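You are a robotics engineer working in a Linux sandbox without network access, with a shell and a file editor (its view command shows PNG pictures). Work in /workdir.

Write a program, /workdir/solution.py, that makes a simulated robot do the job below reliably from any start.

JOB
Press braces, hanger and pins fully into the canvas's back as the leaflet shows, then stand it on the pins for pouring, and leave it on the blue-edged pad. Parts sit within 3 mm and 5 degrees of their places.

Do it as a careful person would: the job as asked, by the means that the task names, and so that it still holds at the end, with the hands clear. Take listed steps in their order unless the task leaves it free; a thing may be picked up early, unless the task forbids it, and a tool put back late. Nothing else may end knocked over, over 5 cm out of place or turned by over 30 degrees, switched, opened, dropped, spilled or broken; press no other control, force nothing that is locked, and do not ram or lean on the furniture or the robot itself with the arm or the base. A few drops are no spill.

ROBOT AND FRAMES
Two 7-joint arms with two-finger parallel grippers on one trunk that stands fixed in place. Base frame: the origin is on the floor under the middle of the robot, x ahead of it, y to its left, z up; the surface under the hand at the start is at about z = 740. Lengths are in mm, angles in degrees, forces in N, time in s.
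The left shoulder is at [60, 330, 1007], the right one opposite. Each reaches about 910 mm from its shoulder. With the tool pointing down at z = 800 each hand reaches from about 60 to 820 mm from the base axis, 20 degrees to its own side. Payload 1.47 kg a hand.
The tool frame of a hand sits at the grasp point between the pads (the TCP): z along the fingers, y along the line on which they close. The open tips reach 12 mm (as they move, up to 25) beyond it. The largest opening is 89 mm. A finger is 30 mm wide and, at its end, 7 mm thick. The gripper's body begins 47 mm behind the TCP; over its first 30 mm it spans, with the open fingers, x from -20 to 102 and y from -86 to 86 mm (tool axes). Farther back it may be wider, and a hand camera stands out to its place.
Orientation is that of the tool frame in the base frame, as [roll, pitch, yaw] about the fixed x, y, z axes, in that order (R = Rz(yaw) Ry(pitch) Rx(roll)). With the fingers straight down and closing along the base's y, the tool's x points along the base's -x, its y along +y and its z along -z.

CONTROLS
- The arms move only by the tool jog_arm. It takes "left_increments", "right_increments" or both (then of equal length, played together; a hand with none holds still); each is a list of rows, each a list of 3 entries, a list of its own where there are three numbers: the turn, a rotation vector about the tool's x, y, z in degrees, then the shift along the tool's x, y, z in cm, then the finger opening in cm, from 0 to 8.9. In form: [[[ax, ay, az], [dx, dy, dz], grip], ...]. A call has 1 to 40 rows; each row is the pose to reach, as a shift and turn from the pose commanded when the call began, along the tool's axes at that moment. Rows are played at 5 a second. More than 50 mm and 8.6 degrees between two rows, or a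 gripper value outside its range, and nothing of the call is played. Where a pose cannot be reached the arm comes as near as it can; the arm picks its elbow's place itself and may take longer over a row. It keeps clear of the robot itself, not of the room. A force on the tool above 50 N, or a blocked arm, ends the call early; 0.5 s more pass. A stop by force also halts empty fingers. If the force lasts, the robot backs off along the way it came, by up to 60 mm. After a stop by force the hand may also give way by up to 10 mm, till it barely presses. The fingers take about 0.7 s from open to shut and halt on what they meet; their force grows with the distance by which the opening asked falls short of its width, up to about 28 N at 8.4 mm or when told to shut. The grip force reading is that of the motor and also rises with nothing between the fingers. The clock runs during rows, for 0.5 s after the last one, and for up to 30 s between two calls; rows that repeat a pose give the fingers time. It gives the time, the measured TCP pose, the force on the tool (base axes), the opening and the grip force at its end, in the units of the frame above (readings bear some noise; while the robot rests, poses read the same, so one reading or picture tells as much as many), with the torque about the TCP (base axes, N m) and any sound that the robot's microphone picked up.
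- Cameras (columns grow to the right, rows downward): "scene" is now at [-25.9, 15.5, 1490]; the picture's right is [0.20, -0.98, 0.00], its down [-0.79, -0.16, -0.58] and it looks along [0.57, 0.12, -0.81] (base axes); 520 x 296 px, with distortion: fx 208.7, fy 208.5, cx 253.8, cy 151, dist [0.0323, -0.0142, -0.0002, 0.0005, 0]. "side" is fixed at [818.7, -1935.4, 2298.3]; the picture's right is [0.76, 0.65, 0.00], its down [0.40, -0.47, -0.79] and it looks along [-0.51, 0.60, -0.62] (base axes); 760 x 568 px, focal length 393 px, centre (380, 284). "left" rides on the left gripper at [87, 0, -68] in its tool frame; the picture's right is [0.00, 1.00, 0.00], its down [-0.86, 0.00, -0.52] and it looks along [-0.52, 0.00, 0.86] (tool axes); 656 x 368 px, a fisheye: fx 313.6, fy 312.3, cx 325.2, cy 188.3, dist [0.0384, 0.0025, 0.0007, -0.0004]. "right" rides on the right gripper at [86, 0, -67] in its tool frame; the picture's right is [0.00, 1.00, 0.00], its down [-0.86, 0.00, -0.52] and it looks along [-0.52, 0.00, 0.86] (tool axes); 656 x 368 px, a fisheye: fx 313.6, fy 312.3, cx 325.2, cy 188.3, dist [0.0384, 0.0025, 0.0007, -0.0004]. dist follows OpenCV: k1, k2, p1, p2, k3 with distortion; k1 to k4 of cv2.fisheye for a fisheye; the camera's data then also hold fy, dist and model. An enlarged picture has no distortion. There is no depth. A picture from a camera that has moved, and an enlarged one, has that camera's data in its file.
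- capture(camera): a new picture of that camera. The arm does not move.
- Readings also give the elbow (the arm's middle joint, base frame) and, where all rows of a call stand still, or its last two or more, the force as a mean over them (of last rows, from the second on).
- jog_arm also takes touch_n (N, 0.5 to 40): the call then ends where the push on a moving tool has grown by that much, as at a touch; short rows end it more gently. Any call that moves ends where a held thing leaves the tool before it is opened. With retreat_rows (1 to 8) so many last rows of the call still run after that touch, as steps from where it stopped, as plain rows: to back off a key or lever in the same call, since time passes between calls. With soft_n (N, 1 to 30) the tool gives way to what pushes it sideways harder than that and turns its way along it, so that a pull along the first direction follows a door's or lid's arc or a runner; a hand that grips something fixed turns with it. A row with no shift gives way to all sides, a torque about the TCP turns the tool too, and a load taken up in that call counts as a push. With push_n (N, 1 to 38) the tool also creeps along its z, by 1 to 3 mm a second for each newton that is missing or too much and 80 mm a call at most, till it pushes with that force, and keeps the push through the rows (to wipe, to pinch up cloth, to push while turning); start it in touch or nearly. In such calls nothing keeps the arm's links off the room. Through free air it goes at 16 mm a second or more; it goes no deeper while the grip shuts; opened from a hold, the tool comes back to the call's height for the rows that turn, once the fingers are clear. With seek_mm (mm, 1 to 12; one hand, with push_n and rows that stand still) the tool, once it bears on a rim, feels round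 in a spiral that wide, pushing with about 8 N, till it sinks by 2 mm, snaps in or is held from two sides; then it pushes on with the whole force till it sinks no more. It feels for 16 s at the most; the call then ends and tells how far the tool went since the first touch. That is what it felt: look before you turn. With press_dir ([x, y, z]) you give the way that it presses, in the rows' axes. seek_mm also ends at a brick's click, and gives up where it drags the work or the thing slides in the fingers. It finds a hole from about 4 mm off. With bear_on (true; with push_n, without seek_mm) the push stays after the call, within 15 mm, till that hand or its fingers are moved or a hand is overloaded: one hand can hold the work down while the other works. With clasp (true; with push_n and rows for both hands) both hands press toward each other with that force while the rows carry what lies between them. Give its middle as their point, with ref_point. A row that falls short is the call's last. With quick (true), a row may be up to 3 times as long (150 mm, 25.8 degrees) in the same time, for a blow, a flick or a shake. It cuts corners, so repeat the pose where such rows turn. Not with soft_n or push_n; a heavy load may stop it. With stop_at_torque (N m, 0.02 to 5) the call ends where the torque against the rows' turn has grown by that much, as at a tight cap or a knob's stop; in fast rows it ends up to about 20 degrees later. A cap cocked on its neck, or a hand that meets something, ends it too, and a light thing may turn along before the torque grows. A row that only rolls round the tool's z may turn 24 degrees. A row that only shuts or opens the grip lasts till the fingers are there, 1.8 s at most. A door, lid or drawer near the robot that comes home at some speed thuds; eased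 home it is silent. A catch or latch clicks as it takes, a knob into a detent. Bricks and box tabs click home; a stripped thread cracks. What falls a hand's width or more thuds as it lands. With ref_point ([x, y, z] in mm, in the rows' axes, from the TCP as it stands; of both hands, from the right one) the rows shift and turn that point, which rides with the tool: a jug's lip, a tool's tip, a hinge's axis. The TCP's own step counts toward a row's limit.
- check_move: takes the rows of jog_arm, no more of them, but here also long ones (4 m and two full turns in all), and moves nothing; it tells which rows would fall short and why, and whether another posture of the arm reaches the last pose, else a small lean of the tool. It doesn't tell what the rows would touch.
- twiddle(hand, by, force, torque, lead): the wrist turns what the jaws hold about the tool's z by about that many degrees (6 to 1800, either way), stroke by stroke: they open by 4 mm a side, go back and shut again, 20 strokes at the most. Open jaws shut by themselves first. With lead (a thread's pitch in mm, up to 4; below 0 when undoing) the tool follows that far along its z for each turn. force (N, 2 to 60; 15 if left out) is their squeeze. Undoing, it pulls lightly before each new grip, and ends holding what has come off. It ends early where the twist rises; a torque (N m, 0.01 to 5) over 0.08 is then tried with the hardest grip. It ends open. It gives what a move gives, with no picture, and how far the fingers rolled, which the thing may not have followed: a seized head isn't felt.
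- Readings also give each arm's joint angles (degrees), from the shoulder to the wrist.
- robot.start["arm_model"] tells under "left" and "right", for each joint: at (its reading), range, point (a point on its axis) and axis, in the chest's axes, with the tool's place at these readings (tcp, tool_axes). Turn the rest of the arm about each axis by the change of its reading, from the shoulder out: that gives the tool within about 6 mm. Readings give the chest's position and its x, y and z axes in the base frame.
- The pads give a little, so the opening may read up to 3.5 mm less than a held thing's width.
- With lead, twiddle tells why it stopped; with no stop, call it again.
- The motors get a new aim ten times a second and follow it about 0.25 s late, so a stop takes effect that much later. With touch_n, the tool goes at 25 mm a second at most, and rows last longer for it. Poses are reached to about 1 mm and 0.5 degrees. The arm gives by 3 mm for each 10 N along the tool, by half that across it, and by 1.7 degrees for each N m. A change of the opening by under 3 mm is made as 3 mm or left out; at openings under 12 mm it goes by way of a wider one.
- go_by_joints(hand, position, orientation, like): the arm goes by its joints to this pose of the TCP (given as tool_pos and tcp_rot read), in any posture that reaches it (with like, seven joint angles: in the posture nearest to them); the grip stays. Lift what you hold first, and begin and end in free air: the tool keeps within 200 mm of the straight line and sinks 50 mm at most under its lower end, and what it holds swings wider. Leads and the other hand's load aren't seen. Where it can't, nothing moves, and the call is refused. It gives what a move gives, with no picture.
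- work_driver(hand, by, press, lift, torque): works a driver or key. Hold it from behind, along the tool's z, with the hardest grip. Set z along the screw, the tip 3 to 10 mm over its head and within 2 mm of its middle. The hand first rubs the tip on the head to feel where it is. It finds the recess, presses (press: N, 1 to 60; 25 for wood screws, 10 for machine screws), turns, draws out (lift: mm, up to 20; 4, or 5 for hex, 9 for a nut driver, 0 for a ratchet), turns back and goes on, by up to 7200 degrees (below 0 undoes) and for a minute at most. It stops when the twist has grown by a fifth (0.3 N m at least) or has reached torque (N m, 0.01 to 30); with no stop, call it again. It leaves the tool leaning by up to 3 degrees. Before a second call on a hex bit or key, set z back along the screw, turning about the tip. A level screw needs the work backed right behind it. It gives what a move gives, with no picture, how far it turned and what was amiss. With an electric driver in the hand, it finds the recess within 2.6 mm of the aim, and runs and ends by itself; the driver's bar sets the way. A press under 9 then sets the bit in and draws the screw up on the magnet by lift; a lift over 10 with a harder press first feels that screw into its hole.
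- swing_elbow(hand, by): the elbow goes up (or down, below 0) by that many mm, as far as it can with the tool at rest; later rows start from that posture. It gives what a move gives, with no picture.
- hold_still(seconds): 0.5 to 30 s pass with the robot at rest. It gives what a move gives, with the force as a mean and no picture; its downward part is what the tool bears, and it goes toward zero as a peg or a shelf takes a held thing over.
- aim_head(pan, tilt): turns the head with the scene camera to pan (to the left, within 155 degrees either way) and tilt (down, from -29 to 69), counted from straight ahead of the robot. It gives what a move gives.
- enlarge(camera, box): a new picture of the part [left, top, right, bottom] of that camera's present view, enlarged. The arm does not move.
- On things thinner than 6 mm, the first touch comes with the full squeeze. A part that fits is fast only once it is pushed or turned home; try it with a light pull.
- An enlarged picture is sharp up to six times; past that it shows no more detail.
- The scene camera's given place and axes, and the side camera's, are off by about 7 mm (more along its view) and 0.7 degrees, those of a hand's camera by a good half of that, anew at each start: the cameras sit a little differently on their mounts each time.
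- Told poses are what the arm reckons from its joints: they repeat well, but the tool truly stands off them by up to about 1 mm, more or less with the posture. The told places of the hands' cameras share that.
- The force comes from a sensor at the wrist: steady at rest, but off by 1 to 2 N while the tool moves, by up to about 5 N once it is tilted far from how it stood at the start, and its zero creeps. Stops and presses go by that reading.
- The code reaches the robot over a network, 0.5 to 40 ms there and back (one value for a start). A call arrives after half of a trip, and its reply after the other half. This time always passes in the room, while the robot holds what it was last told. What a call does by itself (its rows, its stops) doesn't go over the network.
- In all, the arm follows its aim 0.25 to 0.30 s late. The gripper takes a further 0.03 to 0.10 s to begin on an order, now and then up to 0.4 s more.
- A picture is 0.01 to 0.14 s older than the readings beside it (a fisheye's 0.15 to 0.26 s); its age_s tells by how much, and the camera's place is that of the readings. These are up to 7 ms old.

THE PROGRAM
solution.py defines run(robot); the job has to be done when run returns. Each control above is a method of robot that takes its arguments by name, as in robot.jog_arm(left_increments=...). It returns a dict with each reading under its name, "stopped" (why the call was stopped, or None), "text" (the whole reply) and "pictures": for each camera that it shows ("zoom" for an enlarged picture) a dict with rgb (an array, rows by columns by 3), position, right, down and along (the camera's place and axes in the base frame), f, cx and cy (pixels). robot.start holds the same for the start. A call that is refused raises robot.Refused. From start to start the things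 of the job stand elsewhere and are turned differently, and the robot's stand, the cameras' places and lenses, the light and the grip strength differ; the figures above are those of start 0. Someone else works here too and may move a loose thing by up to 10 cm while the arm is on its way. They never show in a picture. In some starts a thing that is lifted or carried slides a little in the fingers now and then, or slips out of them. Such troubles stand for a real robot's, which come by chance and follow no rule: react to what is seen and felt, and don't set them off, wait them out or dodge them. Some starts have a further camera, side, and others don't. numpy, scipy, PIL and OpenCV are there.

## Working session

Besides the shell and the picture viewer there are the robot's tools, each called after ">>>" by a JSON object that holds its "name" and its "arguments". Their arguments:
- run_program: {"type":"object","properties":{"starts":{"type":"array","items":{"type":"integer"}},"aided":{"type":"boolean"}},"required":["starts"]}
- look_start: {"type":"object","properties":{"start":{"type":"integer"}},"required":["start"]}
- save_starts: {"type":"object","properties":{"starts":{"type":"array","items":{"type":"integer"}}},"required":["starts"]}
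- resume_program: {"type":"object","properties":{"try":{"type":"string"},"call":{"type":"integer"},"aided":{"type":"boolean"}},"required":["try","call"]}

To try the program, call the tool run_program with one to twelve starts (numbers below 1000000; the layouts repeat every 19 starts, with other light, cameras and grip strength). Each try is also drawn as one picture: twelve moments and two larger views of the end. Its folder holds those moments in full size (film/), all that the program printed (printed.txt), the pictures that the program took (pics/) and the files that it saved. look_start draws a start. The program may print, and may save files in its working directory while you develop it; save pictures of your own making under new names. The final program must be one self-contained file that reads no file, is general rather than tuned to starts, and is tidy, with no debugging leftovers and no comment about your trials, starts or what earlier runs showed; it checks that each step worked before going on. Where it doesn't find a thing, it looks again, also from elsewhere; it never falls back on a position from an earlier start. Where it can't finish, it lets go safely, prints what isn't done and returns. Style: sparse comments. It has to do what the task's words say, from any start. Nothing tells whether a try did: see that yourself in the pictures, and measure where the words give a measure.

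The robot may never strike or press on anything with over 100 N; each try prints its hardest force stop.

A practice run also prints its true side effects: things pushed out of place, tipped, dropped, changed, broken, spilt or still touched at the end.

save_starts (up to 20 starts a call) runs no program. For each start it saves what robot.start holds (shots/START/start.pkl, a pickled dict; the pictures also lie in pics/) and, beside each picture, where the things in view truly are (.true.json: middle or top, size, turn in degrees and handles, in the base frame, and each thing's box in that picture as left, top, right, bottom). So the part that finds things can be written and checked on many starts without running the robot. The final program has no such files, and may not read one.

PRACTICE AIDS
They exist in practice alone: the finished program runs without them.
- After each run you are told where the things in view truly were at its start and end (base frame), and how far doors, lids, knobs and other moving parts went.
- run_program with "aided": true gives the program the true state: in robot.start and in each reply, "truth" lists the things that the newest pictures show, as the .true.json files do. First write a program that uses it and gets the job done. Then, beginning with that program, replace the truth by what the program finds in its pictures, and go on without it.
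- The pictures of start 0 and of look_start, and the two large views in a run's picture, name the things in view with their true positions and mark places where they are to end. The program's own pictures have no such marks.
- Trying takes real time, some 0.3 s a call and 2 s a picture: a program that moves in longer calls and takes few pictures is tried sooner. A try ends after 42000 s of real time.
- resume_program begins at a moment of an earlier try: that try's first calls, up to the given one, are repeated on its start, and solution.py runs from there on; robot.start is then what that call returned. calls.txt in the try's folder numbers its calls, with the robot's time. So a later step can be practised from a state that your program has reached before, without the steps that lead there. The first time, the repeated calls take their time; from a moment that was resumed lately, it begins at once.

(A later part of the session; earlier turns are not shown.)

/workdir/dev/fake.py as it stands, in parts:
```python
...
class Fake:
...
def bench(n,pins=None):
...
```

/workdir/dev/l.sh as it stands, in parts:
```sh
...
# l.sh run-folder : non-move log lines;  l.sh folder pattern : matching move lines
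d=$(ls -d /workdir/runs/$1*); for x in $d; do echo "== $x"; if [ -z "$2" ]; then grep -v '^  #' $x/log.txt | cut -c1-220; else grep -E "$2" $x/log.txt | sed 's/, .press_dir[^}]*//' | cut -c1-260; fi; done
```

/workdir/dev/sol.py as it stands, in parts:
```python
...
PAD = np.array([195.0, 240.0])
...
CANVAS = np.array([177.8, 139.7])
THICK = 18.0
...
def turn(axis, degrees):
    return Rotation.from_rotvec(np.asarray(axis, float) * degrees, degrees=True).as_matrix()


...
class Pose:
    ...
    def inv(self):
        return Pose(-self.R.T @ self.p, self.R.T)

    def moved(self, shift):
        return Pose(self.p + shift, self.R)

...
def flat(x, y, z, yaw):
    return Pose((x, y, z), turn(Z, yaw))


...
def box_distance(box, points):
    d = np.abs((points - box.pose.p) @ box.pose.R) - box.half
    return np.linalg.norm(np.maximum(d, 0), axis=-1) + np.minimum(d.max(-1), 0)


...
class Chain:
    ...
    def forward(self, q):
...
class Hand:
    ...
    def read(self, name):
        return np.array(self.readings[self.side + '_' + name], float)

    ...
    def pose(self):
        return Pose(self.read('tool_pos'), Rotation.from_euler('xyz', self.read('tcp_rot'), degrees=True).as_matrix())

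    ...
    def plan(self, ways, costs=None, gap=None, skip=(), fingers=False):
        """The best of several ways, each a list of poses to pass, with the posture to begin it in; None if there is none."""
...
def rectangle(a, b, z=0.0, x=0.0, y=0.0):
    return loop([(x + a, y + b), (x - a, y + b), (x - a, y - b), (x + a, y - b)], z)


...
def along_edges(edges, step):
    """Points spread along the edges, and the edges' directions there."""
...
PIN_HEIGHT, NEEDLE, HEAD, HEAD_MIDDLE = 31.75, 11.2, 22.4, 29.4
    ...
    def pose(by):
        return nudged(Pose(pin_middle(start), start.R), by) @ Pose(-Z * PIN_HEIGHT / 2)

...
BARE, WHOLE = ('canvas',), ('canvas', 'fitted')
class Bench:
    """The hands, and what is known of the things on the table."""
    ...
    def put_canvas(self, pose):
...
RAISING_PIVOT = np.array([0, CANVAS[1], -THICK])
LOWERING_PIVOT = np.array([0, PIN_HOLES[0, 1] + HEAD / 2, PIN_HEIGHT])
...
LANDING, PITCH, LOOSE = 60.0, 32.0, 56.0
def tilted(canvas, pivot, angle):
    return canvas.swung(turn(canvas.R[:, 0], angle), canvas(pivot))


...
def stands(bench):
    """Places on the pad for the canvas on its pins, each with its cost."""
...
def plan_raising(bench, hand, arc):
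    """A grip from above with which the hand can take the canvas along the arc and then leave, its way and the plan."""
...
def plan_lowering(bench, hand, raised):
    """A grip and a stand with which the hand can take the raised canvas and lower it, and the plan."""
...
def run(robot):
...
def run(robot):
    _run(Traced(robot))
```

```bash
cd /workdir/dev && cat >> fake.py <<'EOF'
def setq(b,h,q):
    p,R=(a[0] for a in h.chain.forward(q[None])[:2])
    b.readings[h.side+'_joint angles']=q; b.readings[h.side+'_tool_pos']=p; b.readings[h.side+'_tcp_rot']=Rotation.from_matrix(R).as_euler('xyz',degrees=True)
def parked(b):
    for h in (b.left,b.right): setq(b,h,h.plan([[h.rest]])[1])
    return b
def benchof(run,state):
    b=Bench(Fake(int(run.split('start')[1]))); b.readings.update(left_gripper_force=0,right_gripper_force=0)
    g=dict(globals()); exec(open('/workdir/runs/%s/state%d.py'%(run,state)).read(),g); g['restore'](b)
    return parked(b)
EOF
cat > t25.py <<'EOF'
from fake import *
b=benchof('033_start13',843); b.put_canvas(flat(537.9,110,758,90.6))
print(b.pad)
for k,v in b.things.items(): print(k,v.pose,v.half)
print(len(stands(b)))
rim=along_edges(rectangle(*CANVAS, -THICK), 20)[0]
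for angle, back, aside in product((85, 76), (60, 100, 25), (0, 60)):
    for hand in (b.right,b.left):
        slide = Z - back * b.canvas.R[:, 1] - hand.sign * aside * Y
        arc = [tilted(b.canvas, RAISING_PIVOT, -angle * s).moved(s * slide) for s in np.linspace(0, 1, 9)]
        print(angle,back,aside,hand.side,min((min(box_distance(box, pose(rim)).min() for pose in arc[1:]),k) for k,box in b.things.items() if not k.startswith(WHOLE)), bool(plan_raising(b,hand,arc)), bool(plan_lowering(b,hand.other,arc[-1])))
EOF
python3 t25.py
```

```text
<[606.1 119.4 740. ] [0.  0.  0.4]>
mast <[-100.    0. 1150.] [0. 0. 0.]> [ 75.  75. 450.]
left column <[ 59.9 330.  906.8] [0. 0. 0.]> [ 70.  70. 170.]
right column <[  59.9 -330.   906.8] [0. 0. 0.]> [ 70.  70. 170.]
leaflet <[867.7 -11.7 863.1] [ 62.   0. -78.]> [218. 158.  28.]
canvas cloth <[537.9 110.  741. ] [ 0.   0.  90.6]> [177.8 139.7   1. ]
canvas bar 0 <[417.2 108.7 749. ] [ 0.   0.  90.6]> [177.8  19.    9. ]
canvas bar 1 <[539.6 -48.8 749. ] [   0.     0.  -179.4]> [139.7  19.    9. ]
canvas bar 2 <[658.6 111.3 749. ] [  0.    0.  -89.4]> [177.8  19.    9. ]
canvas bar 3 <[536.2 268.8 749. ] [0.  0.  0.6]> [139.7  19.    9. ]
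block <[ 590.6 -169.6  750. ] [ 0.  0. 95.]> [55. 90. 10.]
rest of short brace <[585.8 445.2 749. ] [0.  0.  4.8]> [112.  28.   9.]
rest of long brace <[581.3 501.3 749. ] [0.  0.  4.8]> [112.  28.   9.]
fitted long brace <[537.9 110.  753. ] [ 0.   0.  90.6]> [153.5  12.5   5. ]
fitted short brace <[537.9 110.  753. ] [   0.     0.  -179.4]> [115.   12.5   5. ]
fitted hanger <[412.  108.7 762. ] [  0.    0.  -89.4]> [24.5  6.   4. ]
fitted pin 2 <[660.2 -47.5 773.9] [ 0.   0.  90.6]> [11.2  11.2  15.88]
fitted pin 0 <[415.6 267.5 773.9] [ 0.   0.  90.6]> [11.2  11.2  15.88]
fitted pin 1 <[419.  -50.1 773.9] [ 0.   0.  90.6]> [11.2  11.2  15.88]
fitted pin 3 <[656.8 270.1 773.9] [ 0.   0.  90.6]> [11.2  11.2  15.88]
0
85 60 0 right (np.float64(48.91539754442738), 'block') True False
85 60 0 left (np.float64(48.91539754442738), 'block') False False
85 60 60 right (np.float64(55.83255823544867), 'block') True False
85 60 60 left (np.float64(35.522726426821905), 'block') False False
85 100 0 right (np.float64(48.55750420102984), 'block') True False
85 100 0 left (np.float64(48.55750420102984), 'block') False False
85 100 60 right (np.float64(55.47770288842619), 'block') True False
85 100 60 left (np.float64(-4.3113922175141255), 'block') False False
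85 25 0 right (np.float64(49.22892599084041), 'block') True False
85 25 0 left (np.float64(49.22892599084041), 'block') False False
85 25 60 right (np.float64(56.143414286171925), 'block') True False
85 25 60 left (np.float64(41.89981174431363), 'block') False False
76 60 0 right (np.float64(47.15006881407758), 'block') True False
76 60 0 left (np.float64(47.15006881407758), 'block') False False
76 60 60 right (np.float64(53.92086813293017), 'block') True False
76 60 60 left (np.float64(30.89426485950624), 'block') True False
76 100 0 right (np.float64(46.804443536559866), 'block') True False
76 100 0 left (np.float64(46.804443536559866), 'block') False False
76 100 60 right (np.float64(53.56484245801445), 'block') True False
76 100 60 left (np.float64(-5.8510881837326), 'block') True False
76 25 0 right (np.float64(47.4530258171152), 'block') True False
76 25 0 left (np.float64(47.4530258171152), 'block') False False
76 25 60 right (np.float64(54.23274823579049), 'block') True False
76 25 60 left (np.float64(40.2235492286083), 'block') True False
```

```bash
cd /workdir/dev && cat > t25.py <<'EOF'
from fake import *
b=benchof('033_start13',843); b.put_canvas(flat(537.9,110,758,90.6)); bench=b
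rim = np.vstack([along_edges(rectangle(*CANVAS, z), 20)[0] for z in (0, -THICK)])
for x, y, yaw in [(x, y, yaw) for x in (-15, -30, -42) for y in (0, 30, -30) for yaw in (0, 10, -10)][::2]:
    stand = bench.pad @ flat(x, y, PIN_HEIGHT, 90 + yaw) @ Pose(R=turn(X, 180))
    points = np.vstack([stand(rim), tilted(stand, LOWERING_PIVOT, LANDING)(rim)])
    print(x,y,yaw,min((box_distance(box, points).min().round(),k) for k,box in b.things.items() if not k.startswith(WHOLE)),(PAD - np.abs(bench.pad.inv()(stand(rim))[:, :2])).min().round(), points[:,0].max())
EOF
python3 t25.py; grep '^pad' ../runs/033_start13/log.txt; python3 - <<'EOF'
import re,glob
for d in sorted(glob.glob('/workdir/runs/03[23]*')):
    l=[x for x in open(d+'/log.txt') if x.startswith('pad')][-1]
    st=sorted(glob.glob(d+'/state*.py'))[0]; t=open(st).read()
    print(d[-12:], l.split('leaflet')[1].strip(), re.findall(r"scene_error=np.array\((.*)\)",t)[0][:12], re.findall(r"b.pad=Pose\(\[(\d+)",t))
EOF
```

```text
-15 0 0 (np.float64(-22.0), 'leaflet') 40.0 771.0856203408248
-15 0 -10 (np.float64(-25.0), 'leaflet') 13.0 795.4758199883477
-15 30 10 (np.float64(-25.0), 'leaflet') 12.0 797.0957267209599
-15 -30 0 (np.float64(-24.0), 'leaflet') 32.0 771.2892681588843
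-15 -30 -10 (np.float64(-26.0), 'leaflet') 12.0 795.6794678064073
-30 0 10 (np.float64(-8.0), 'leaflet') -2.0 782.2997201466158
-30 30 0 (np.float64(-11.0), 'leaflet') 25.0 755.8823181303618
-30 30 -10 (np.float64(-18.0), 'leaflet') -2.0 780.2725177778848
-30 -30 10 (np.float64(-3.0), 'leaflet') -2.0 782.5033679646754
-42 0 0 (np.float64(-3.0), 'leaflet') 13.0 744.0862424344984
-42 0 -10 (np.float64(-10.0), 'leaflet') -14.0 768.4764420820213
-42 30 10 (np.float64(-2.0), 'leaflet') -14.0 770.0963488146335
-42 -30 0 (np.float64(-4.0), 'leaflet') 13.0 744.2898902525579
-42 -30 -10 (np.float64(-16.0), 'leaflet') -14.0 768.6800899000809
pad 0.26 <[605. 130. 740.] [0. 0. 0.]> canvas <[591.8 161.8 758. ] [ 0.   0.  88.1]> leaflet <[779.3 -22.5 740. ] [  0.   0. -78.]>
s/032_start0 <[817.4 263.8 740. ] [ -0.    0.  -85.2]> [18.39096804 ['553']
s/032_start1 <[730.9 153.8 740. ] [  0.    0.  -88.8]> [3.185627985 ['504']
s/032_start2 <[725.3  23.6 740. ] [  0.    0.  -88.9]> [-11.7570082 ['504']
s/032_start4 <[931.9 107.7 740. ] [ -0.  -0. -83.]> [17.73404098 ['657']
/033_start10 <[899.8  45.7 740. ] [ -0.   0. -97.]> [-2.29790143 ['706']
/033_start11 <[735.7 102.3 740. ] [ -0.   0. -89.]> [-14.6830806 ['505']
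/033_start12 <[888.1  52.6 740. ] [ -0.   -0.  -94.1]> [19.26806219 ['602']
/033_start13 <[779.3 -22.5 740. ] [  0.   0. -78.]> [-2.24509882 ['606']
/033_start14 <[786.4 114.8 740. ] [ -0.   -0.  -91.7]> [16.87634508 ['503']
/033_start15 <[829.9  53.3 740. ] [ -0.   -0.  -89.4]> [13.91450811 ['556']
/033_start16 <[739.8  91.7 740. ] [ -0.    0.  -89.2]> [-16.1552737 ['558']
s/033_start5 <[834.9  85.4 740. ] [  0.    0.  -87.8]> [-29.4173040 ['661']
s/033_start6 <[910.8 128.3 740. ] [  0.    0.  -97.2]> [27.88461871 ['685']
s/033_start7 <[906.4 -58.1 740. ] [ -0.   -0.  -89.4]> [6.514074196 ['651']
s/033_start8 <[841.6 263.7 740. ] [ -0.   0. -84.]> [6.096134330 ['603']
s/033_start9 <[678.  79. 740.] [ -0.    0.  -89.2]> [-19.1539523 ['509']
```

View /workdir/runs/033_start13/film.png

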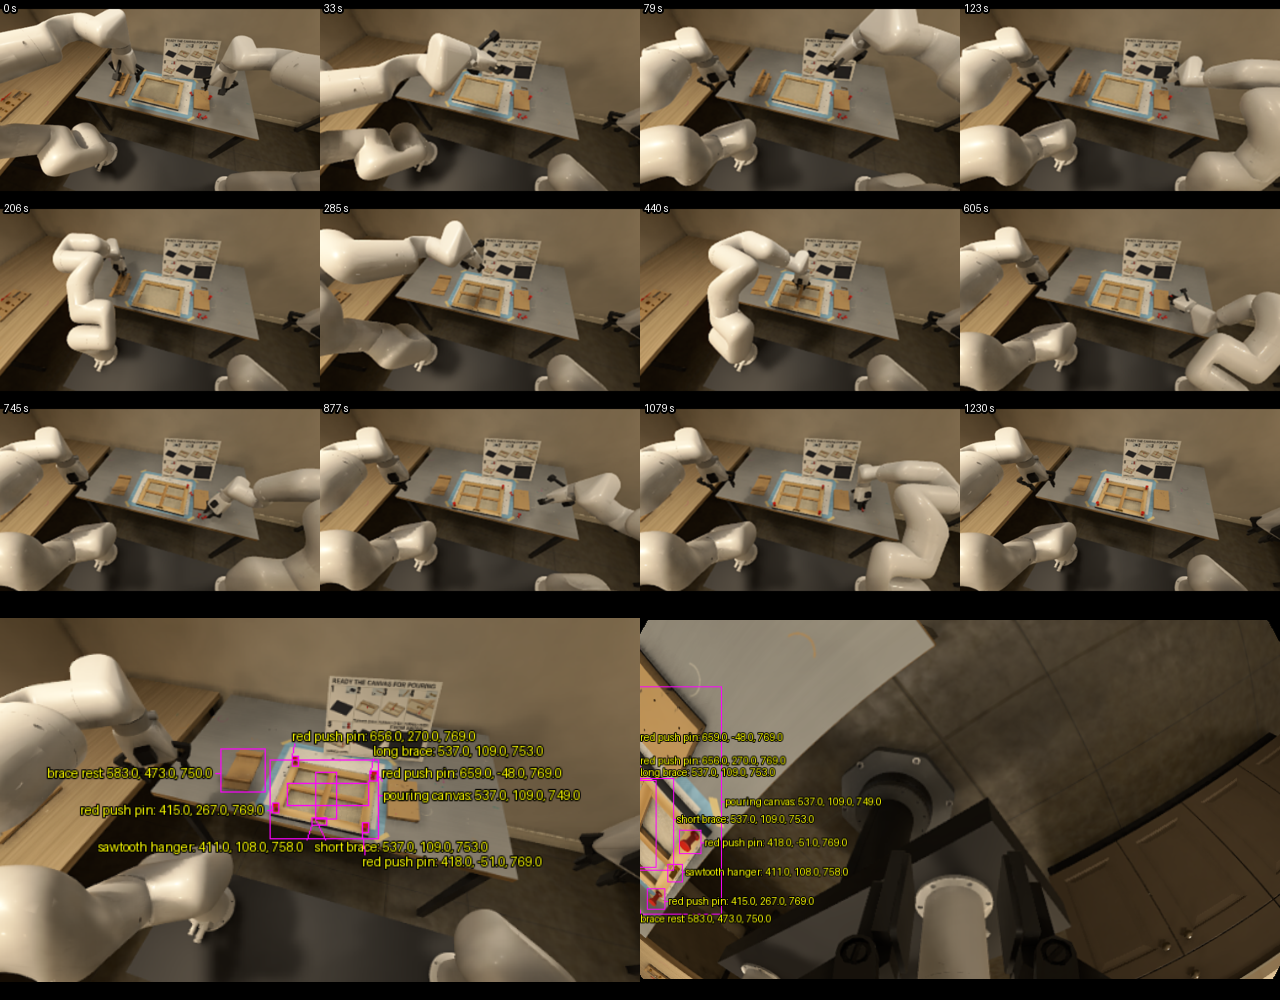

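```bash
cd /workdir && sed -n '/STATE [0-9]* 6 /,$p' runs/033_start11/log.txt | grep -E '^(TROUBLE|STATE|take pin|held pin|lay |pushed|set |wiggled|press|    [0-9]+ |held <|pick|pin .* 0\.[4-9][0-9]$)|heard|left the tool' | sed 's/, .press_dir[^}]*//' | cut -c1-200 | head -90
```

```text
STATE 181 6 clock 246.50
pick <[574.6 419.6 769.2] [ 0. -0.  3.]> <[575.6 419.3 769.7] [ 0.  -0.1  3. ]> 0.92
held <[-44.6  -0.2  15.7] [180.    0.   -0.2]> 0.89
lay 3.86 [0.02 0.32 0.13]
wiggled 3.05 [-0.04  0.09  0.08]
press left 0 short brace [0. 0. 0.] 6.84
    12 [-0.1  0.4 12.2] [ 1.13 -0.26  6.24] 0
    20 [-0.5  0.3 19.6] [ 1.53 -0.26  5.94] 0
    26 [ 1.2 -1.  24.7] [ 1.53 -0.26  5.94] 0
    32 [-1.1  0.4 33.8] [ 1.53 -0.16  5.94] 0
    38 [-0.4 -0.2 39. ] [ 1.63 -0.16  5.94] 0
    38 [ 2.5 -0.7 36. ] [ 1.63 -0.06  5.94] 0
press left 0 short brace [ 0. 90.  0.] 10.35
    12 [ 1.2 -0.9 11.5] [ 2.2  -0.92  9.85] 0
    20 [-0.7  0.5 19.5] [ 2.7  -1.02  9.65] 0
    26 [ 0.5 -0.3 25.4] [ 2.6  -1.02  9.65] 0
    32 [-0.9 -1.  32.6] [ 2.7  -1.02  9.55] 0
    38 [ 0.9 -0.5 37.2] [ 2.7  -1.02  9.55] 0
    38 [ 0.9 -0.6 37.2] [ 2.7  -1.02  9.55] 0
press left 0 short brace [ -0. -90.   0.] 2.42
    12 [-0.7  0.  11.7] [ 1.15 -1.02  2.12] 0
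    20 [-1.2  0.1 19.7] [ 2.05 -1.42  1.82] 0
    26 [-0.2 -0.8 25.9] [ 2.15 -1.22  1.82] 0
    32 [-1.3  0.2 32.6] [ 2.25 -1.22  1.82] 0
    38 [-0.1 -1.1 38.7] [ 2.15 -1.22  1.72] 0
    38 [ 2.6 -1.6 36. ] [ 2.15 -1.22  1.72] 0
TROUBLE fitting the short brace the short brace did not snap home call 271
lay out <[496.7  80.6 758. ] [ 0.   0.  90.2]> 1.49 0.18
pick <[492.8  81.8 767.3] [ 0.  -0.   0.3]> <[493.6  82.2 762.1] [-0.   0.2  0. ]> 0.95
held <[-45.5   0.   18.1] [-179.9   -0.6   -0.3]> 0.90
lay 3.40 [ 0.09  0.11 -0.03]
press left 0 short brace [0. 0. 0.] 2.14
  #333 466s jog l [497.8, 83.0, 782.7] [-179.9, -0.1, -29.1] F [-0.5, -0.8, 12.0] g 0.00 q [29, 22, 1, 121, 0, 36, 1] {'push_n': 12}  heard: snap
    12 [-0.5 -0.8 12. ] [ 0.36 -0.39  0.84] 1
STATE 336 7 clock 468.40
pin [ 406.5  -283.91  750.31] 15.38 86.66 0.93
pin [ 516.58 -286.01  750.59] -164.47 86.28 0.78
pin [ 548.12 -271.33  750.86] -27.15 87.27 0.89
pin [ 516.45 -165.61  776.86] 28.75 0.37 0.86
lay 1.59 [-1.7 -0.4 -0.7]
pushed 0.09 [-3.2  1.4  5.9] 2.86
press left 0 hanger [  0.  125.9   8. ] 2.13
    12 [-1.1 -1.2 10.7] [-0.18  0.04  1.93] 0
  #421 580s jog l [371.7, 82.3, 790.8] [-179.7, 0.0, -78.9] F [-1.0, -1.4, 19.1] g 0.00 q [31, 6, 8, 144, -2, 30, -39] {'push_n': 20}  heard: snap
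    20 [-1.  -1.4 19.1] [-0.28 -0.16  0.93] 1
STATE 424 8 clock 583.20
pin [ 406.61 -283.81  751.58] 15.19 86.71 0.87
pin [ 516.8  -286.29  750.22] -164.15 87.25 0.78
pin [ 548.48 -271.57  750.47] -26.99 86.02 0.86
pin [ 516.7  -165.61  776.59] -16.64 0.25 0.87
take pin [ 516.7  -165.61  776.59] [ 516.93 -167.15  777.42] (1.755626250767417, 0.779365849649706) 0.99 width 22.40 <[ 507.5 -181.7  792.2] [-179.4  -64.9   59.5]> 750.35
held pin <[-20.6   0.   30.1] [180. -65.   0.]> <[-18.2  -0.3  35.3] [179.7 -51.3  -0.1]> 1.00 22.80
held pin <[-18.2  -0.3  35.3] [179.7 -51.3  -0.1]> <[-12.8  -2.6  41.3] [-176.6  -32.5   -0.4]> 0.97 22.30
TROUBLE fitting the first pin the right hand did not get to its place (out of reach) call 468
lay out <[496.7  80.6 758. ] [ 0.   0.  90.2]> 5.52 1.61
pin [ 522.57 -157.12  791.35] -84.09 8.91 0.86
pin [ 406.45 -283.66  751.46] 15.15 86.80 0.88
pin [ 516.51 -285.94  750.51] -164.21 86.64 0.81
pin [ 548.22 -271.31  750.29] -27.06 85.81 0.87
take pin [ 406.45 -283.66  751.46] [ 408.14 -283.07  751.47] (1.825612482268799, 0.9098339448534608) 0.92 width 22.40 <[ 420.4 -279.9  770.9] [180.   21.8  15.2]> 741.26
held pin <[-20.6   0.   30.1] [180. -65.  -0.]> <[-20.9   0.2  29.7] [178.8 -65.2  -0.3]> 1.00 22.30
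held pin <[-20.9   0.2  29.7] [178.8 -65.2  -0.3]> <[-20.9   0.5  29.7] [178.7 -64.9  -0.3]> 0.99 22.30
lay 8.91 [ 1.5  0.2 -3.6] <[ 8.  -1.1 -3.7] [0.2 0.1 0.3]>
pushed 5.81 [ 1.3 -0.4  6.8] <[ 4.5 -0.6 -2.8] [0.7 1.6 0.2]>
pushed 5.37 [ 1.2 -0.8 11.9] <[ 4.  -0.7 -2.7] [0.6 1.8 0.1]>
held pin <[-20.9   0.5  29.7] [178.7 -64.9  -0.3]> <[-21.3   0.6  28.9] [178.3 -66.9  -0.2]> 0.98 22.30
set [ 1.08 -1.26 -5.54] 0.76
press right 0 pin 2 [-158.8  -120.6    31.75] 5.48
    12 [ 0.  -0.8 10.6] [-0.15  0.62  4.98] 0
    20 [ 0.  -0.6 20. ] [-0.25  1.12  4.28] 0
  #554 745s jog r [605.1, -78.1, 813.5] [179.5, 0.8, 24.4] F [-0.1, -1.5, 26.7] g 0.00 q [29, 36, -5, 93, 3, 52, -1] {'push_n': 26}  heard: snap
    26 [-0.1 -1.5 26.7] [ 0.25  0.82 -0.12] 1
STATE 559 9 clock 751.10
pin [ 516.58 -286.16  750.92] -164.80 84.49 0.83
pin [ 521.01 -157.03  792.55] -84.62 7.07 0.91
pin [ 548.13 -271.53  750.52] -27.03 87.17 0.86
take pin [ 521.01 -157.03  792.55] [ 520.42 -157.21  795.22] (2.729376260567049, 0.09922844695060935) 0.94 width 22.40 <[ 503.8 -152.7  809. ] [-166.6  -61.3  -32. ]> 768.34
held pin <[-20.6   0.   30.1] [180. -65.   0.]> <[-11.7  -0.7  42.1] [179.8 -33.2   0. ]> 0.97 22.80
held pin <[-11.7  -0.7  42.1] [179.8 -33.2   0. ]> <[-12.2  -0.6  42.6] [179.8 -33.1   0.1]> 1.00 22.80
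TROUBLE fitting the second pin the pin slipped in the fingers call 612
  #613 811s jog r [462.7, 51.3, 1087.1] [179.9, -29.4, 44.0] F [-0.3, -0.3, -0.8] g 0.00 q [42, -7, 1, 116, 0, 42, -1]  stopped in row 1 (right hand): the held thing left the tool; the commanded pose 
lay out <[436.4 160.4 758. ] [ 0.   0.  90.2]> 77.66 4.98
TROUBLE fitting the second pin the left hand did not get to its place (out of reach) call 631
lay out <[436.4 160.4 758. ] [ 0.   0.  90.2]> 78.42 5.02
TROUBLE fitting the second pin the left hand did not get to its place (out of reach) call 650
lay out <[436.4 160.4 758. ] [ 0.   0.  90.2]> 98.05 5.06
lay out <[436.4 160.4 758. ] [ 0.   0.  90.2]> 1.15 0.58
pin [ 516.44 -286.13  750.2 ] -164.65 84.81 0.76
pin [ 548.02 -271.47  750.23] -27.38 87.09 0.87
pin [493.82 250.37 795.03] 5.18 13.11 0.55
```

View /workdir/runs/033_start11/film.png

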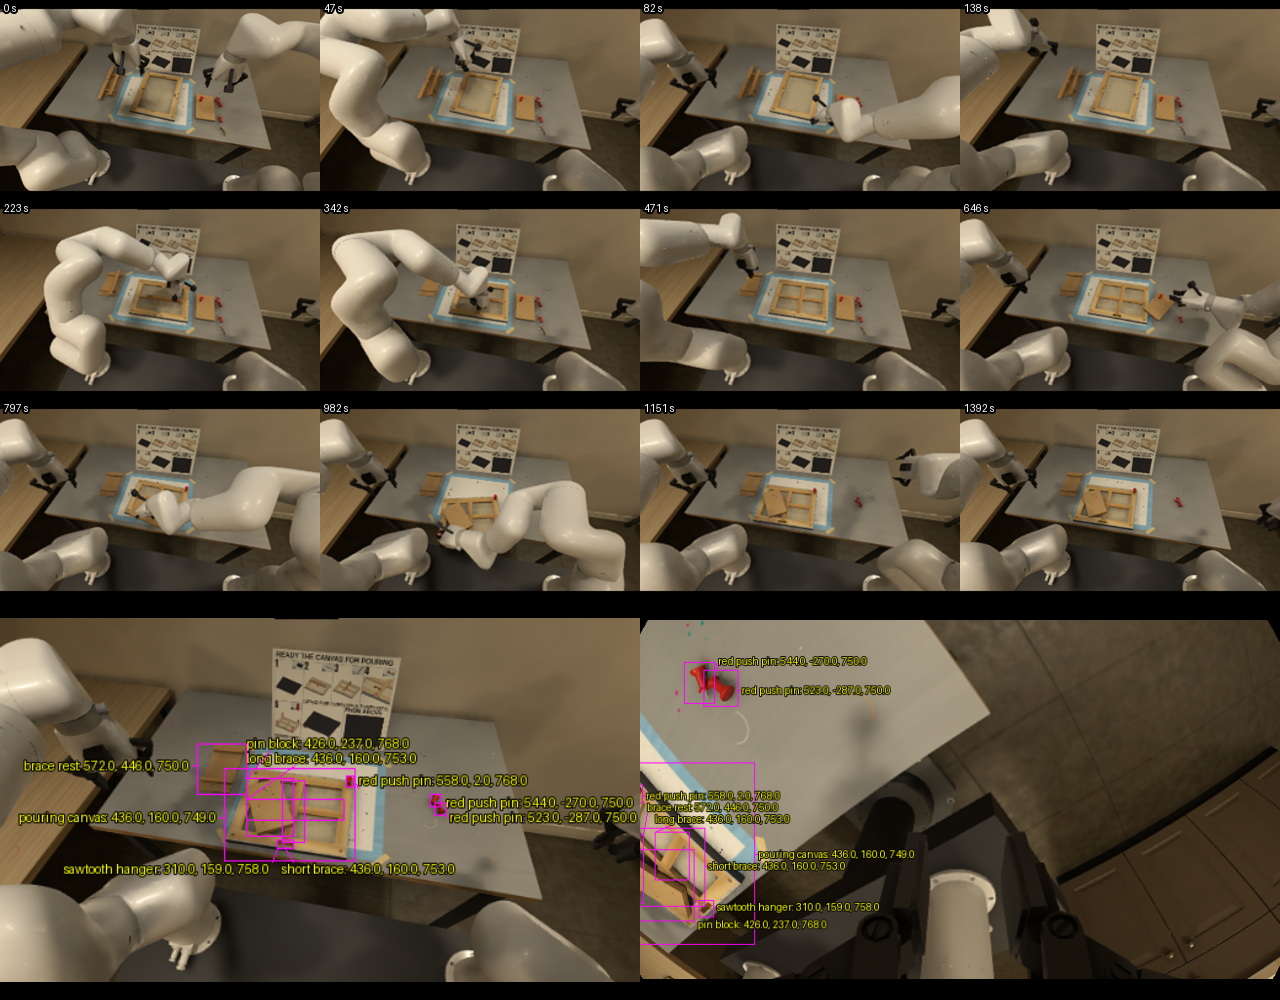

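```bash
cd /workdir && for f in runs/027_start3 runs/033_start13 runs/033_start14 runs/033_start11; do echo == $f; grep -A9 -E '^take pin \[[^]]* 77[4-9]\.[0-9 ]*\]' $f/log.txt | grep -v ' pic ' | sed 's/, .press_dir[^}]*//' | cut -c1-170 | head -9; done; echo; sed -n '/STATE [0-9]* 8 /,$p' runs/033_start5/log.txt | grep -E '^(TROUBLE|STATE|take pin|held pin|lay [0-9]|set |pin .* 0\.[4-9][0-9]$)|left the tool|thud' | cut -c1-200 | head -60
```

```text
== runs/027_start3
== runs/033_start13
take pin [ 605.7  -224.63  776.1 ] [ 605.17 -224.96  777.88] (1.850630768978578, 0.7422622356880157) 0.97 width 22.40 <[ 591.7 -236.7  791.7] [-177.8  -64.9   38. ]> 750.
  #442 600s jog r [590.8, -237.5, 813.3] [-178.8, -65.4, 39.0] F [0.4, -0.2, 0.2] g 30.80 q [-24, 44, 12, 132, -56, -56, -1]   
  #443 600s jog r [590.9, -236.6, 813.0] [-179.9, -65.2, 39.6] F [0.4, -0.3, 0.3] g 30.80 q [-24, 44, 12, 133, -54, -56, -2]   
  #444 602s jog r [591.3, -236.8, 793.5] [-179.8, -65.2, 40.0] F [0.5, -0.1, 0.2] g 30.80 q [-24, 48, 11, 131, -54, -57, -4] {'touch_n': 4}  
  #445 605s jog r [591.3, -236.9, 793.4] [-179.8, -65.2, 40.0] F [0.6, -0.5, 0.3] g 22.90 q [-24, 48, 11, 131, -54, -57, -4]   
  #446 607s jog r [590.9, -236.5, 843.7] [-179.9, -65.2, 40.1] F [0.5, -0.3, 0.0] g 22.90 q [-25, 39, 13, 134, -57, -54, 3]   
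held pin <[-20.6  -0.   30.1] [180. -65.   0.]> <[-20.7   0.   30. ] [-179.7  -63.4    0. ]> 0.99 22.90
  #449 610s jog r [591.1, -237.7, 870.1] [-179.7, -65.2, 39.9] F [0.7, -0.2, 0.1] g 22.90 q [-26, 34, 13, 135, -60, -53, 7]   
  #450 611s go_ r [567.0, -70.1, 869.6] [179.5, -63.3, 30.5] F [0.2, -0.4, -0.2] g 22.90 q [18, 29, 8, 143, -4, -54, -4]   
== runs/033_start14
take pin [ 579.02 -166.71  776.56] [ 578.84 -166.41  778.38] (1.8586036601487137, 0.26630546186247195) 0.98 width 22.40 <[ 570.  -181.7  793.3] [177.7 -61.4  62. ]> 751.3
  #348 472s jog r [570.3, -181.5, 815.4] [177.8, -61.7, 62.0] F [0.5, 2.6, -0.6] g 30.70 q [-18, 45, 8, 120, -82, -53, 15]   
  #349 473s jog r [569.2, -181.7, 814.3] [177.7, -61.7, 62.1] F [0.6, 2.5, -0.6] g 30.70 q [-18, 45, 8, 120, -82, -53, 14]   
  #350 475s jog r [570.6, -181.5, 795.5] [178.5, -61.4, 61.3] F [0.5, 2.6, -0.3] g 30.70 q [-18, 48, 8, 119, -81, -53, 13] {'touch_n': 4}  
  #351 478s jog r [570.6, -181.6, 795.7] [178.5, -61.4, 61.3] F [0.6, 2.4, -0.4] g 22.90 q [-18, 48, 8, 119, -81, -53, 13]   
  #352 479s jog r [569.8, -182.0, 845.2] [178.5, -61.4, 61.4] F [0.5, 2.5, -0.7] g 22.90 q [-19, 40, 8, 121, -85, -53, 21]   
held pin <[-20.6   0.   30.1] [180. -65.   0.]> <[-20.7  -0.4  30. ] [-179.7  -63.2    0.1]> 0.99 22.90
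  #355 482s jog r [569.7, -181.2, 869.9] [178.6, -61.4, 61.2] F [0.3, 2.5, -1.1] g 22.90 q [-18, 36, 8, 121, -87, -53, 25]   
  #356 484s go_ r [569.6, -180.5, 1040.7] [178.5, -61.1, 61.5] F [0.4, 2.9, -0.7] g 22.90 q [-12, 17, 2, 109, -105, -58, 62]   
== runs/033_start11
take pin [ 516.7  -165.61  776.59] [ 516.93 -167.15  777.42] (1.755626250767417, 0.779365849649706) 0.99 width 22.40 <[ 507.5 -181.7  792.2] [-179.4  -64.9   59.5]> 750.3
  #454 618s jog r [507.4, -183.0, 812.6] [179.7, -65.4, 59.9] F [0.2, -0.1, -2.1] g 30.80 q [-22, 43, 8, 135, -76, -60, 0]   
  #455 618s jog r [507.7, -183.7, 812.8] [179.7, -65.3, 60.3] F [0.5, 0.0, -2.2] g 30.80 q [-22, 43, 8, 135, -76, -60, 1]   
  #456 620s jog r [507.5, -183.3, 792.9] [178.7, -65.6, 61.3] F [0.2, 0.2, -2.2] g 30.80 q [-22, 47, 8, 134, -75, -60, -3] {'touch_n': 4}  
  #457 623s jog r [507.7, -183.3, 792.7] [178.4, -65.6, 61.9] F [1.0, 0.1, -2.4] g 22.30 q [-22, 47, 8, 133, -76, -60, -3]   
  #458 624s jog r [507.3, -183.3, 842.1] [178.6, -65.4, 61.6] F [0.2, -0.2, -5.5] g 22.30 q [-22, 38, 8, 136, -79, -59, 5]   
held pin <[-20.6   0.   30.1] [180. -65.   0.]> <[-18.2  -0.3  35.3] [179.7 -51.3  -0.1]> 1.00 22.80
  #461 628s jog r [545.9, -150.5, 838.7] [-179.2, -51.1, 43.8] F [0.5, -1.1, -3.7] g 22.80 q [-12, 26, 12, 142, -53, -38, 10]   

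STATE 365 8 clock 518.40
pin [759.22 -83.6  749.33] -74.61 86.47 0.87
pin [ 585.44 -223.39  749.91] -27.02 85.60 0.73
pin [ 544.74 -233.34  749.55] -127.72 86.57 0.87
pin [ 616.81 -258.5   749.25] -138.61 85.81 0.85
take pin [ 544.74 -233.34  749.55] [ 543.29 -235.51  752.28] (3.650852789529382, 0.8688312715400237) 0.71 width 22.40 <[ 535.9 -244.8  769. ] [-180.    21.6 -127.7]> 742.05
held pin <[-20.6  -0.   30.1] [180. -65.   0.]> <[-20.8   0.   29.7] [180.  -64.1  -0. ]> 0.78 22.40
  #403 564s jog r [636.9, 56.3, 831.9] [179.5, -64.2, -44.6] F [0.1, 0.0, -0.3] g 0.00 q [63, 66, -23, 58, -45, 74, 116]  stopped in row 3 (right hand): the held thing left the tool; the commanded pos
TROUBLE fitting the first pin the pin slipped in the fingers call 404
pin [759.   -83.99 749.93] -74.68 85.61 0.87
pin [ 585.19 -223.42  750.1 ] -27.81 88.21 0.80
pin [ 616.67 -258.61  749.57] -138.72 85.64 0.82
pin [620.92  62.58 752.21] 117.17 86.29 0.80
take pin [620.92  62.58 752.21] [621.81  63.55 754.76] (2.6404568509938198, 0.8291933146826431) 0.62 width 42.95 <[631.   60.2 768.2] [180.    0.   19.2]> 744.46
pin [ 585.16 -223.52  749.8 ] -27.90 88.15 0.84
pin [759.18 -83.76 749.12] -74.29 85.94 0.91
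pin [ 505.5  -264.61  748.47] 109.72 86.10 0.90
pin [ 616.71 -258.78  749.12] -138.51 85.79 0.90
take pin [ 505.5  -264.61  748.47] [ 505.44 -262.86  751.11] (2.9892007626885215, 0.8506410661799155) 0.98 width 22.40 <[ 500.7 -251.2  768. ] [180.   21.1 109.7]> 740.73
held pin <[-20.6   0.   30.1] [180. -65.   0.]> <[-20.9   0.4  29.5] [179.2 -65.4   0. ]> 0.99 22.40
held pin <[-20.9   0.4  29.5] [179.2 -65.4   0. ]> <[-21.1   0.5  29.5] [179.2 -65.3  -0.3]> 0.99 22.40
lay 8.36 [-0.2 -0.1 -1.5] <[ 7.7  0.1 -3.5] [-0.1 -0.2 -0.1]>
held pin <[-21.1   0.5  29.5] [179.2 -65.3  -0.3]> <[-21.    0.6  29.6] [179.4 -64.9  -0.4]> 0.99 22.40
set [ 0.29  0.92 -5.83] 1.06
STATE 536 9 clock 738.70
pin [ 585.29 -223.23  750.24] -28.01 87.58 0.75
pin [759.16 -83.58 749.07] -74.59 85.84 0.82
pin [ 616.43 -259.1   748.02] -138.64 86.04 0.73
take pin [ 616.43 -259.1   748.02] [ 615.86 -259.47  750.84] (2.6181662265048633, 1.0778102848602622) 0.95 width 22.40 <[ 605.7 -268.5  767.6] [ 180.    21.  -138.6]> 740.38
held pin <[-20.6  -0.   30.1] [180. -65.  -0.]> <[-21.   -0.1  30.5] [-180.   -66.2   -0. ]> 0.76 22.40
held pin <[-21.   -0.1  30.5] [-180.   -66.2   -0. ]> <[-20.4  -0.   31.6] [-179.5  -68.9   -0.1]> 0.98 22.40
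lay 3.11 [-0.1  0.5  0.1] <[ 2.8  0.2 -1.2] [-0.1  0.2  0. ]>
held pin <[-20.4  -0.   31.6] [-179.5  -68.9   -0.1]> <[-20.    0.1  32.6] [-179.6  -67.4   -0.1]> 0.97 22.40
set [-1.06  0.42 -3.03] 1.80
STATE 601 10 clock 822.50
pin [759.02 -84.12 749.8 ] -74.66 85.76 0.85
pin [ 585.21 -223.54  750.24] -27.93 87.65 0.76
take pin [ 585.21 -223.54  750.24] [ 586.26 -223.69  750.89] (1.074682195008675, 1.531593260012697) 0.96 width 22.40 <[ 598.3 -230.5  769.4] [180.   22.7 -27.9]> 740.72
TROUBLE fitting the third pin the fingers met something over the pin call 630
pin [ 585.35 -223.22  749.89] -27.68 85.96 0.75
pin [759.1  -83.58 749.34] -74.35 85.43 0.83
take pin [759.1  -83.58 749.34] [759.61 -85.06 750.64] (2.0187837134027258, 0.5466129270684792) 0.95 width 22.40 <[759.4 -95.7 771.3] [-171.5   20.2  -70.8]> 740.25
held pin <[-17.6   0.   31.6] [180. -65.   0.]> <[-17.6   0.3  31.6] [179.4 -65.5   0. ]> 0.98 22.80
held pin <[-17.6   0.3  31.6] [179.4 -65.5   0. ]> <[-18.    0.3  31.4] [179.3 -65.3   0.2]> 0.99 22.80
lay 7.53 [ 0.2  0.5 -2.3] <[ 7.1  0.3 -2.9] [ 0.1 -0.3  0.2]>
held pin <[-18.    0.3  31.4] [179.3 -65.3   0.2]> <[-17.8   0.5  31.7] [179.  -64.7   0.2]> 0.98 22.80
set [ 0.1   1.37 -4.14] 1.46
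STATE 709 11 clock 954.00
take pin [ 568.05 -250.2   750.16] [ 567.83 -250.05  750.45] (0.38200263388749434, 1.9859887322134429) 0.97 width 42.95 <[ 558.6 -252.8  766.3] [180.    0.   50.4]> 740.25
pin [ 516.99 -260.76  750.81] -39.04 86.40 0.91
take pin [ 516.99 -260.76  750.81] [ 518.39 -262.1   751.72] (2.0639391571360233, 0.9487076593416534) 0.95 width 22.40 <[ 528.1 -269.8  770.3] [180.   21.4 -39. ]> 741.39
held pin <[-20.6   0.   30.1] [-180.  -65.   -0.]> <[-20.8   0.3  29.8] [179.6 -65.6   0. ]> 1.00 22.40
held pin <[-20.8   0.3  29.8] [179.6 -65.6   0. ]> <[-20.4   0.2  30.7] [179.7 -64.8  -0. ]> 0.98 22.40
lay 5.60 [ 0.   0.1 -1.8] <[ 5.1  0.3 -2.5] [ 0.  -0.3  0.4]>
held pin <[-20.4   0.2  30.7] [179.7 -64.8  -0. ]> <[-20.1   0.4  31.3] [179.3 -63.4  -0. ]> 0.97 22.40
set [-0.6  -0.09 -4.99] 1.70
STATE 841 12 clock 1130.60
STATE 905 13 clock 1256.20
```

```bash
cd /workdir && for f in $(ls runs/033_start5/state*.py | sort -V); do echo -n "$(basename $f) "; grep -o "'block':Box(Pose(\[[^]]*\],\[\[[^]]*\]" $f | sed 's/\(\.[0-9][0-9]\)[0-9]*/\1/g'; echo; done | grep -v '^$'; grep -n -B6 'met something' runs/033_start5/log.txt | cut -c1-200; grep -B12 'finds no way' runs/033_start5/log.txt | cut -c1-200
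```

```text
state47.py 
state87.py 
state103.py 'block':Box(Pose([629.91, -144.40, 749.99],[[-0.00, -0.99, 6.32e-06]
state114.py 'block':Box(Pose([629.91, -144.40, 749.99],[[-0.00, -0.99, 6.32e-06]
state139.py 'block':Box(Pose([629.91, -144.40, 749.99],[[-0.00, -0.99, 6.32e-06]
state184.py 'block':Box(Pose([629.91, -144.40, 749.99],[[-0.00, -0.99, 6.32e-06]
state231.py 'block':Box(Pose([629.91, -144.40, 749.99],[[-0.00, -0.99, 6.32e-06]
state365.py 'block':Box(Pose([629.79, -144.39, 749.99],[[-0.00, -0.99, 7.34e-06]
state536.py 'block':Box(Pose([629.81, -144.65, 749.99],[[-0.00, -0.99, 6.69e-06]
state601.py 'block':Box(Pose([629.83, -144.44, 749.99],[[-0.00, -0.99, 4.74e-06]
state709.py 'block':Box(Pose([629.86, -144.17, 749.99],[[-0.00, -0.99, 4.91e-06]
state841.py 'block':Box(Pose([665.21, -180.58, 749.99],[[-0.20, -0.97, 1.09e-05]
state905.py 'block':Box(Pose([665.21, -180.58, 749.99],[[-0.20, -0.97, 1.09e-05]
688-  #625 849s jog r [597.7, -230.6, 799.2] [179.9, 22.6, -27.7] F [-0.3, 0.0, 0.0] g 31.60 q [3, 41, 4, 86, 10, 73, 29]   
689-  #627 pic {'camera': 'right', 'box': [260, 119, 414, 272]}
690-take pin [ 585.21 -223.54  750.24] [ 586.26 -223.69  750.89] (1.074682195008675, 1.531593260012697) 0.96 width 22.40 <[ 598.3 -230.5  769.4] [180.   22.7 -27.9]> 740.72
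691-  #628 851s jog r [598.2, -230.0, 789.9] [-179.8, 21.2, -27.6] F [0.0, 0.3, 0.4] g 31.60 q [3, 41, 4, 88, 10, 70, 29]   
692-  #629 852s jog r [598.2, -229.9, 790.1] [-179.8, 21.2, -27.6] F [0.0, 0.2, 0.1] g 31.60 q [3, 41, 4, 88, 10, 70, 29]   
693-  #630 854s jog r [599.0, -229.7, 777.2] [-179.8, 21.0, -27.4] F [-0.4, 0.2, -0.1] g 31.60 q [3, 42, 4, 88, 10, 68, 29] {'touch_n': 4} stopped in row 5 (right hand): the force on the tool changed 
694:TROUBLE fitting the third pin the fingers met something over the pin call 630
  #262 368s jog r [734.0, -289.5, 762.4] [180.0, -0.3, 9.7] F [-0.3, 0.3, 0.3] g 60.00 q [4, 55, 0, 69, 0, 56, -7] {'touch_n': 4}  
  #263 373s jog r [733.6, -289.6, 763.3] [180.0, -0.3, 9.7] F [-0.2, 0.4, 0.6] g 48.80 q [4, 55, 0, 69, 0, 56, -7]   
  #264 374s jog r [733.8, -289.5, 802.9] [180.0, -0.2, 9.7] F [-0.3, 0.8, -0.3] g 48.80 q [4, 51, 0, 68, 0, 61, -6]   
hand over 45 0 [Plan(number=0, posture=array([26.55, 29.56,  0.22, 97.04, 58.58, 47.24, 77.36]), cost=np.float64(0.4843029160463123)), Plan(number=0, posture=array([ -4.7 ,  19.24,   0.76, 109.56,  50
  #265 375s jog r [734.5, -289.0, 870.7] [-180.0, -0.3, 9.8] F [0.1, 0.3, 0.3] g 48.80 q [4, 47, 0, 64, 0, 69, -6]   
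   REFUSED go_by_joints it found no way there; nothing moved
crowded route 25
   REFUSED go_by_joints it found no way there; nothing moved
crowded route 25
   REFUSED go_by_joints it found no way there; nothing moved
crowded route 25
   REFUSED go_by_joints it found no way there; nothing moved
TROUBLE fitting the hanger the right arm finds no way call 265
```

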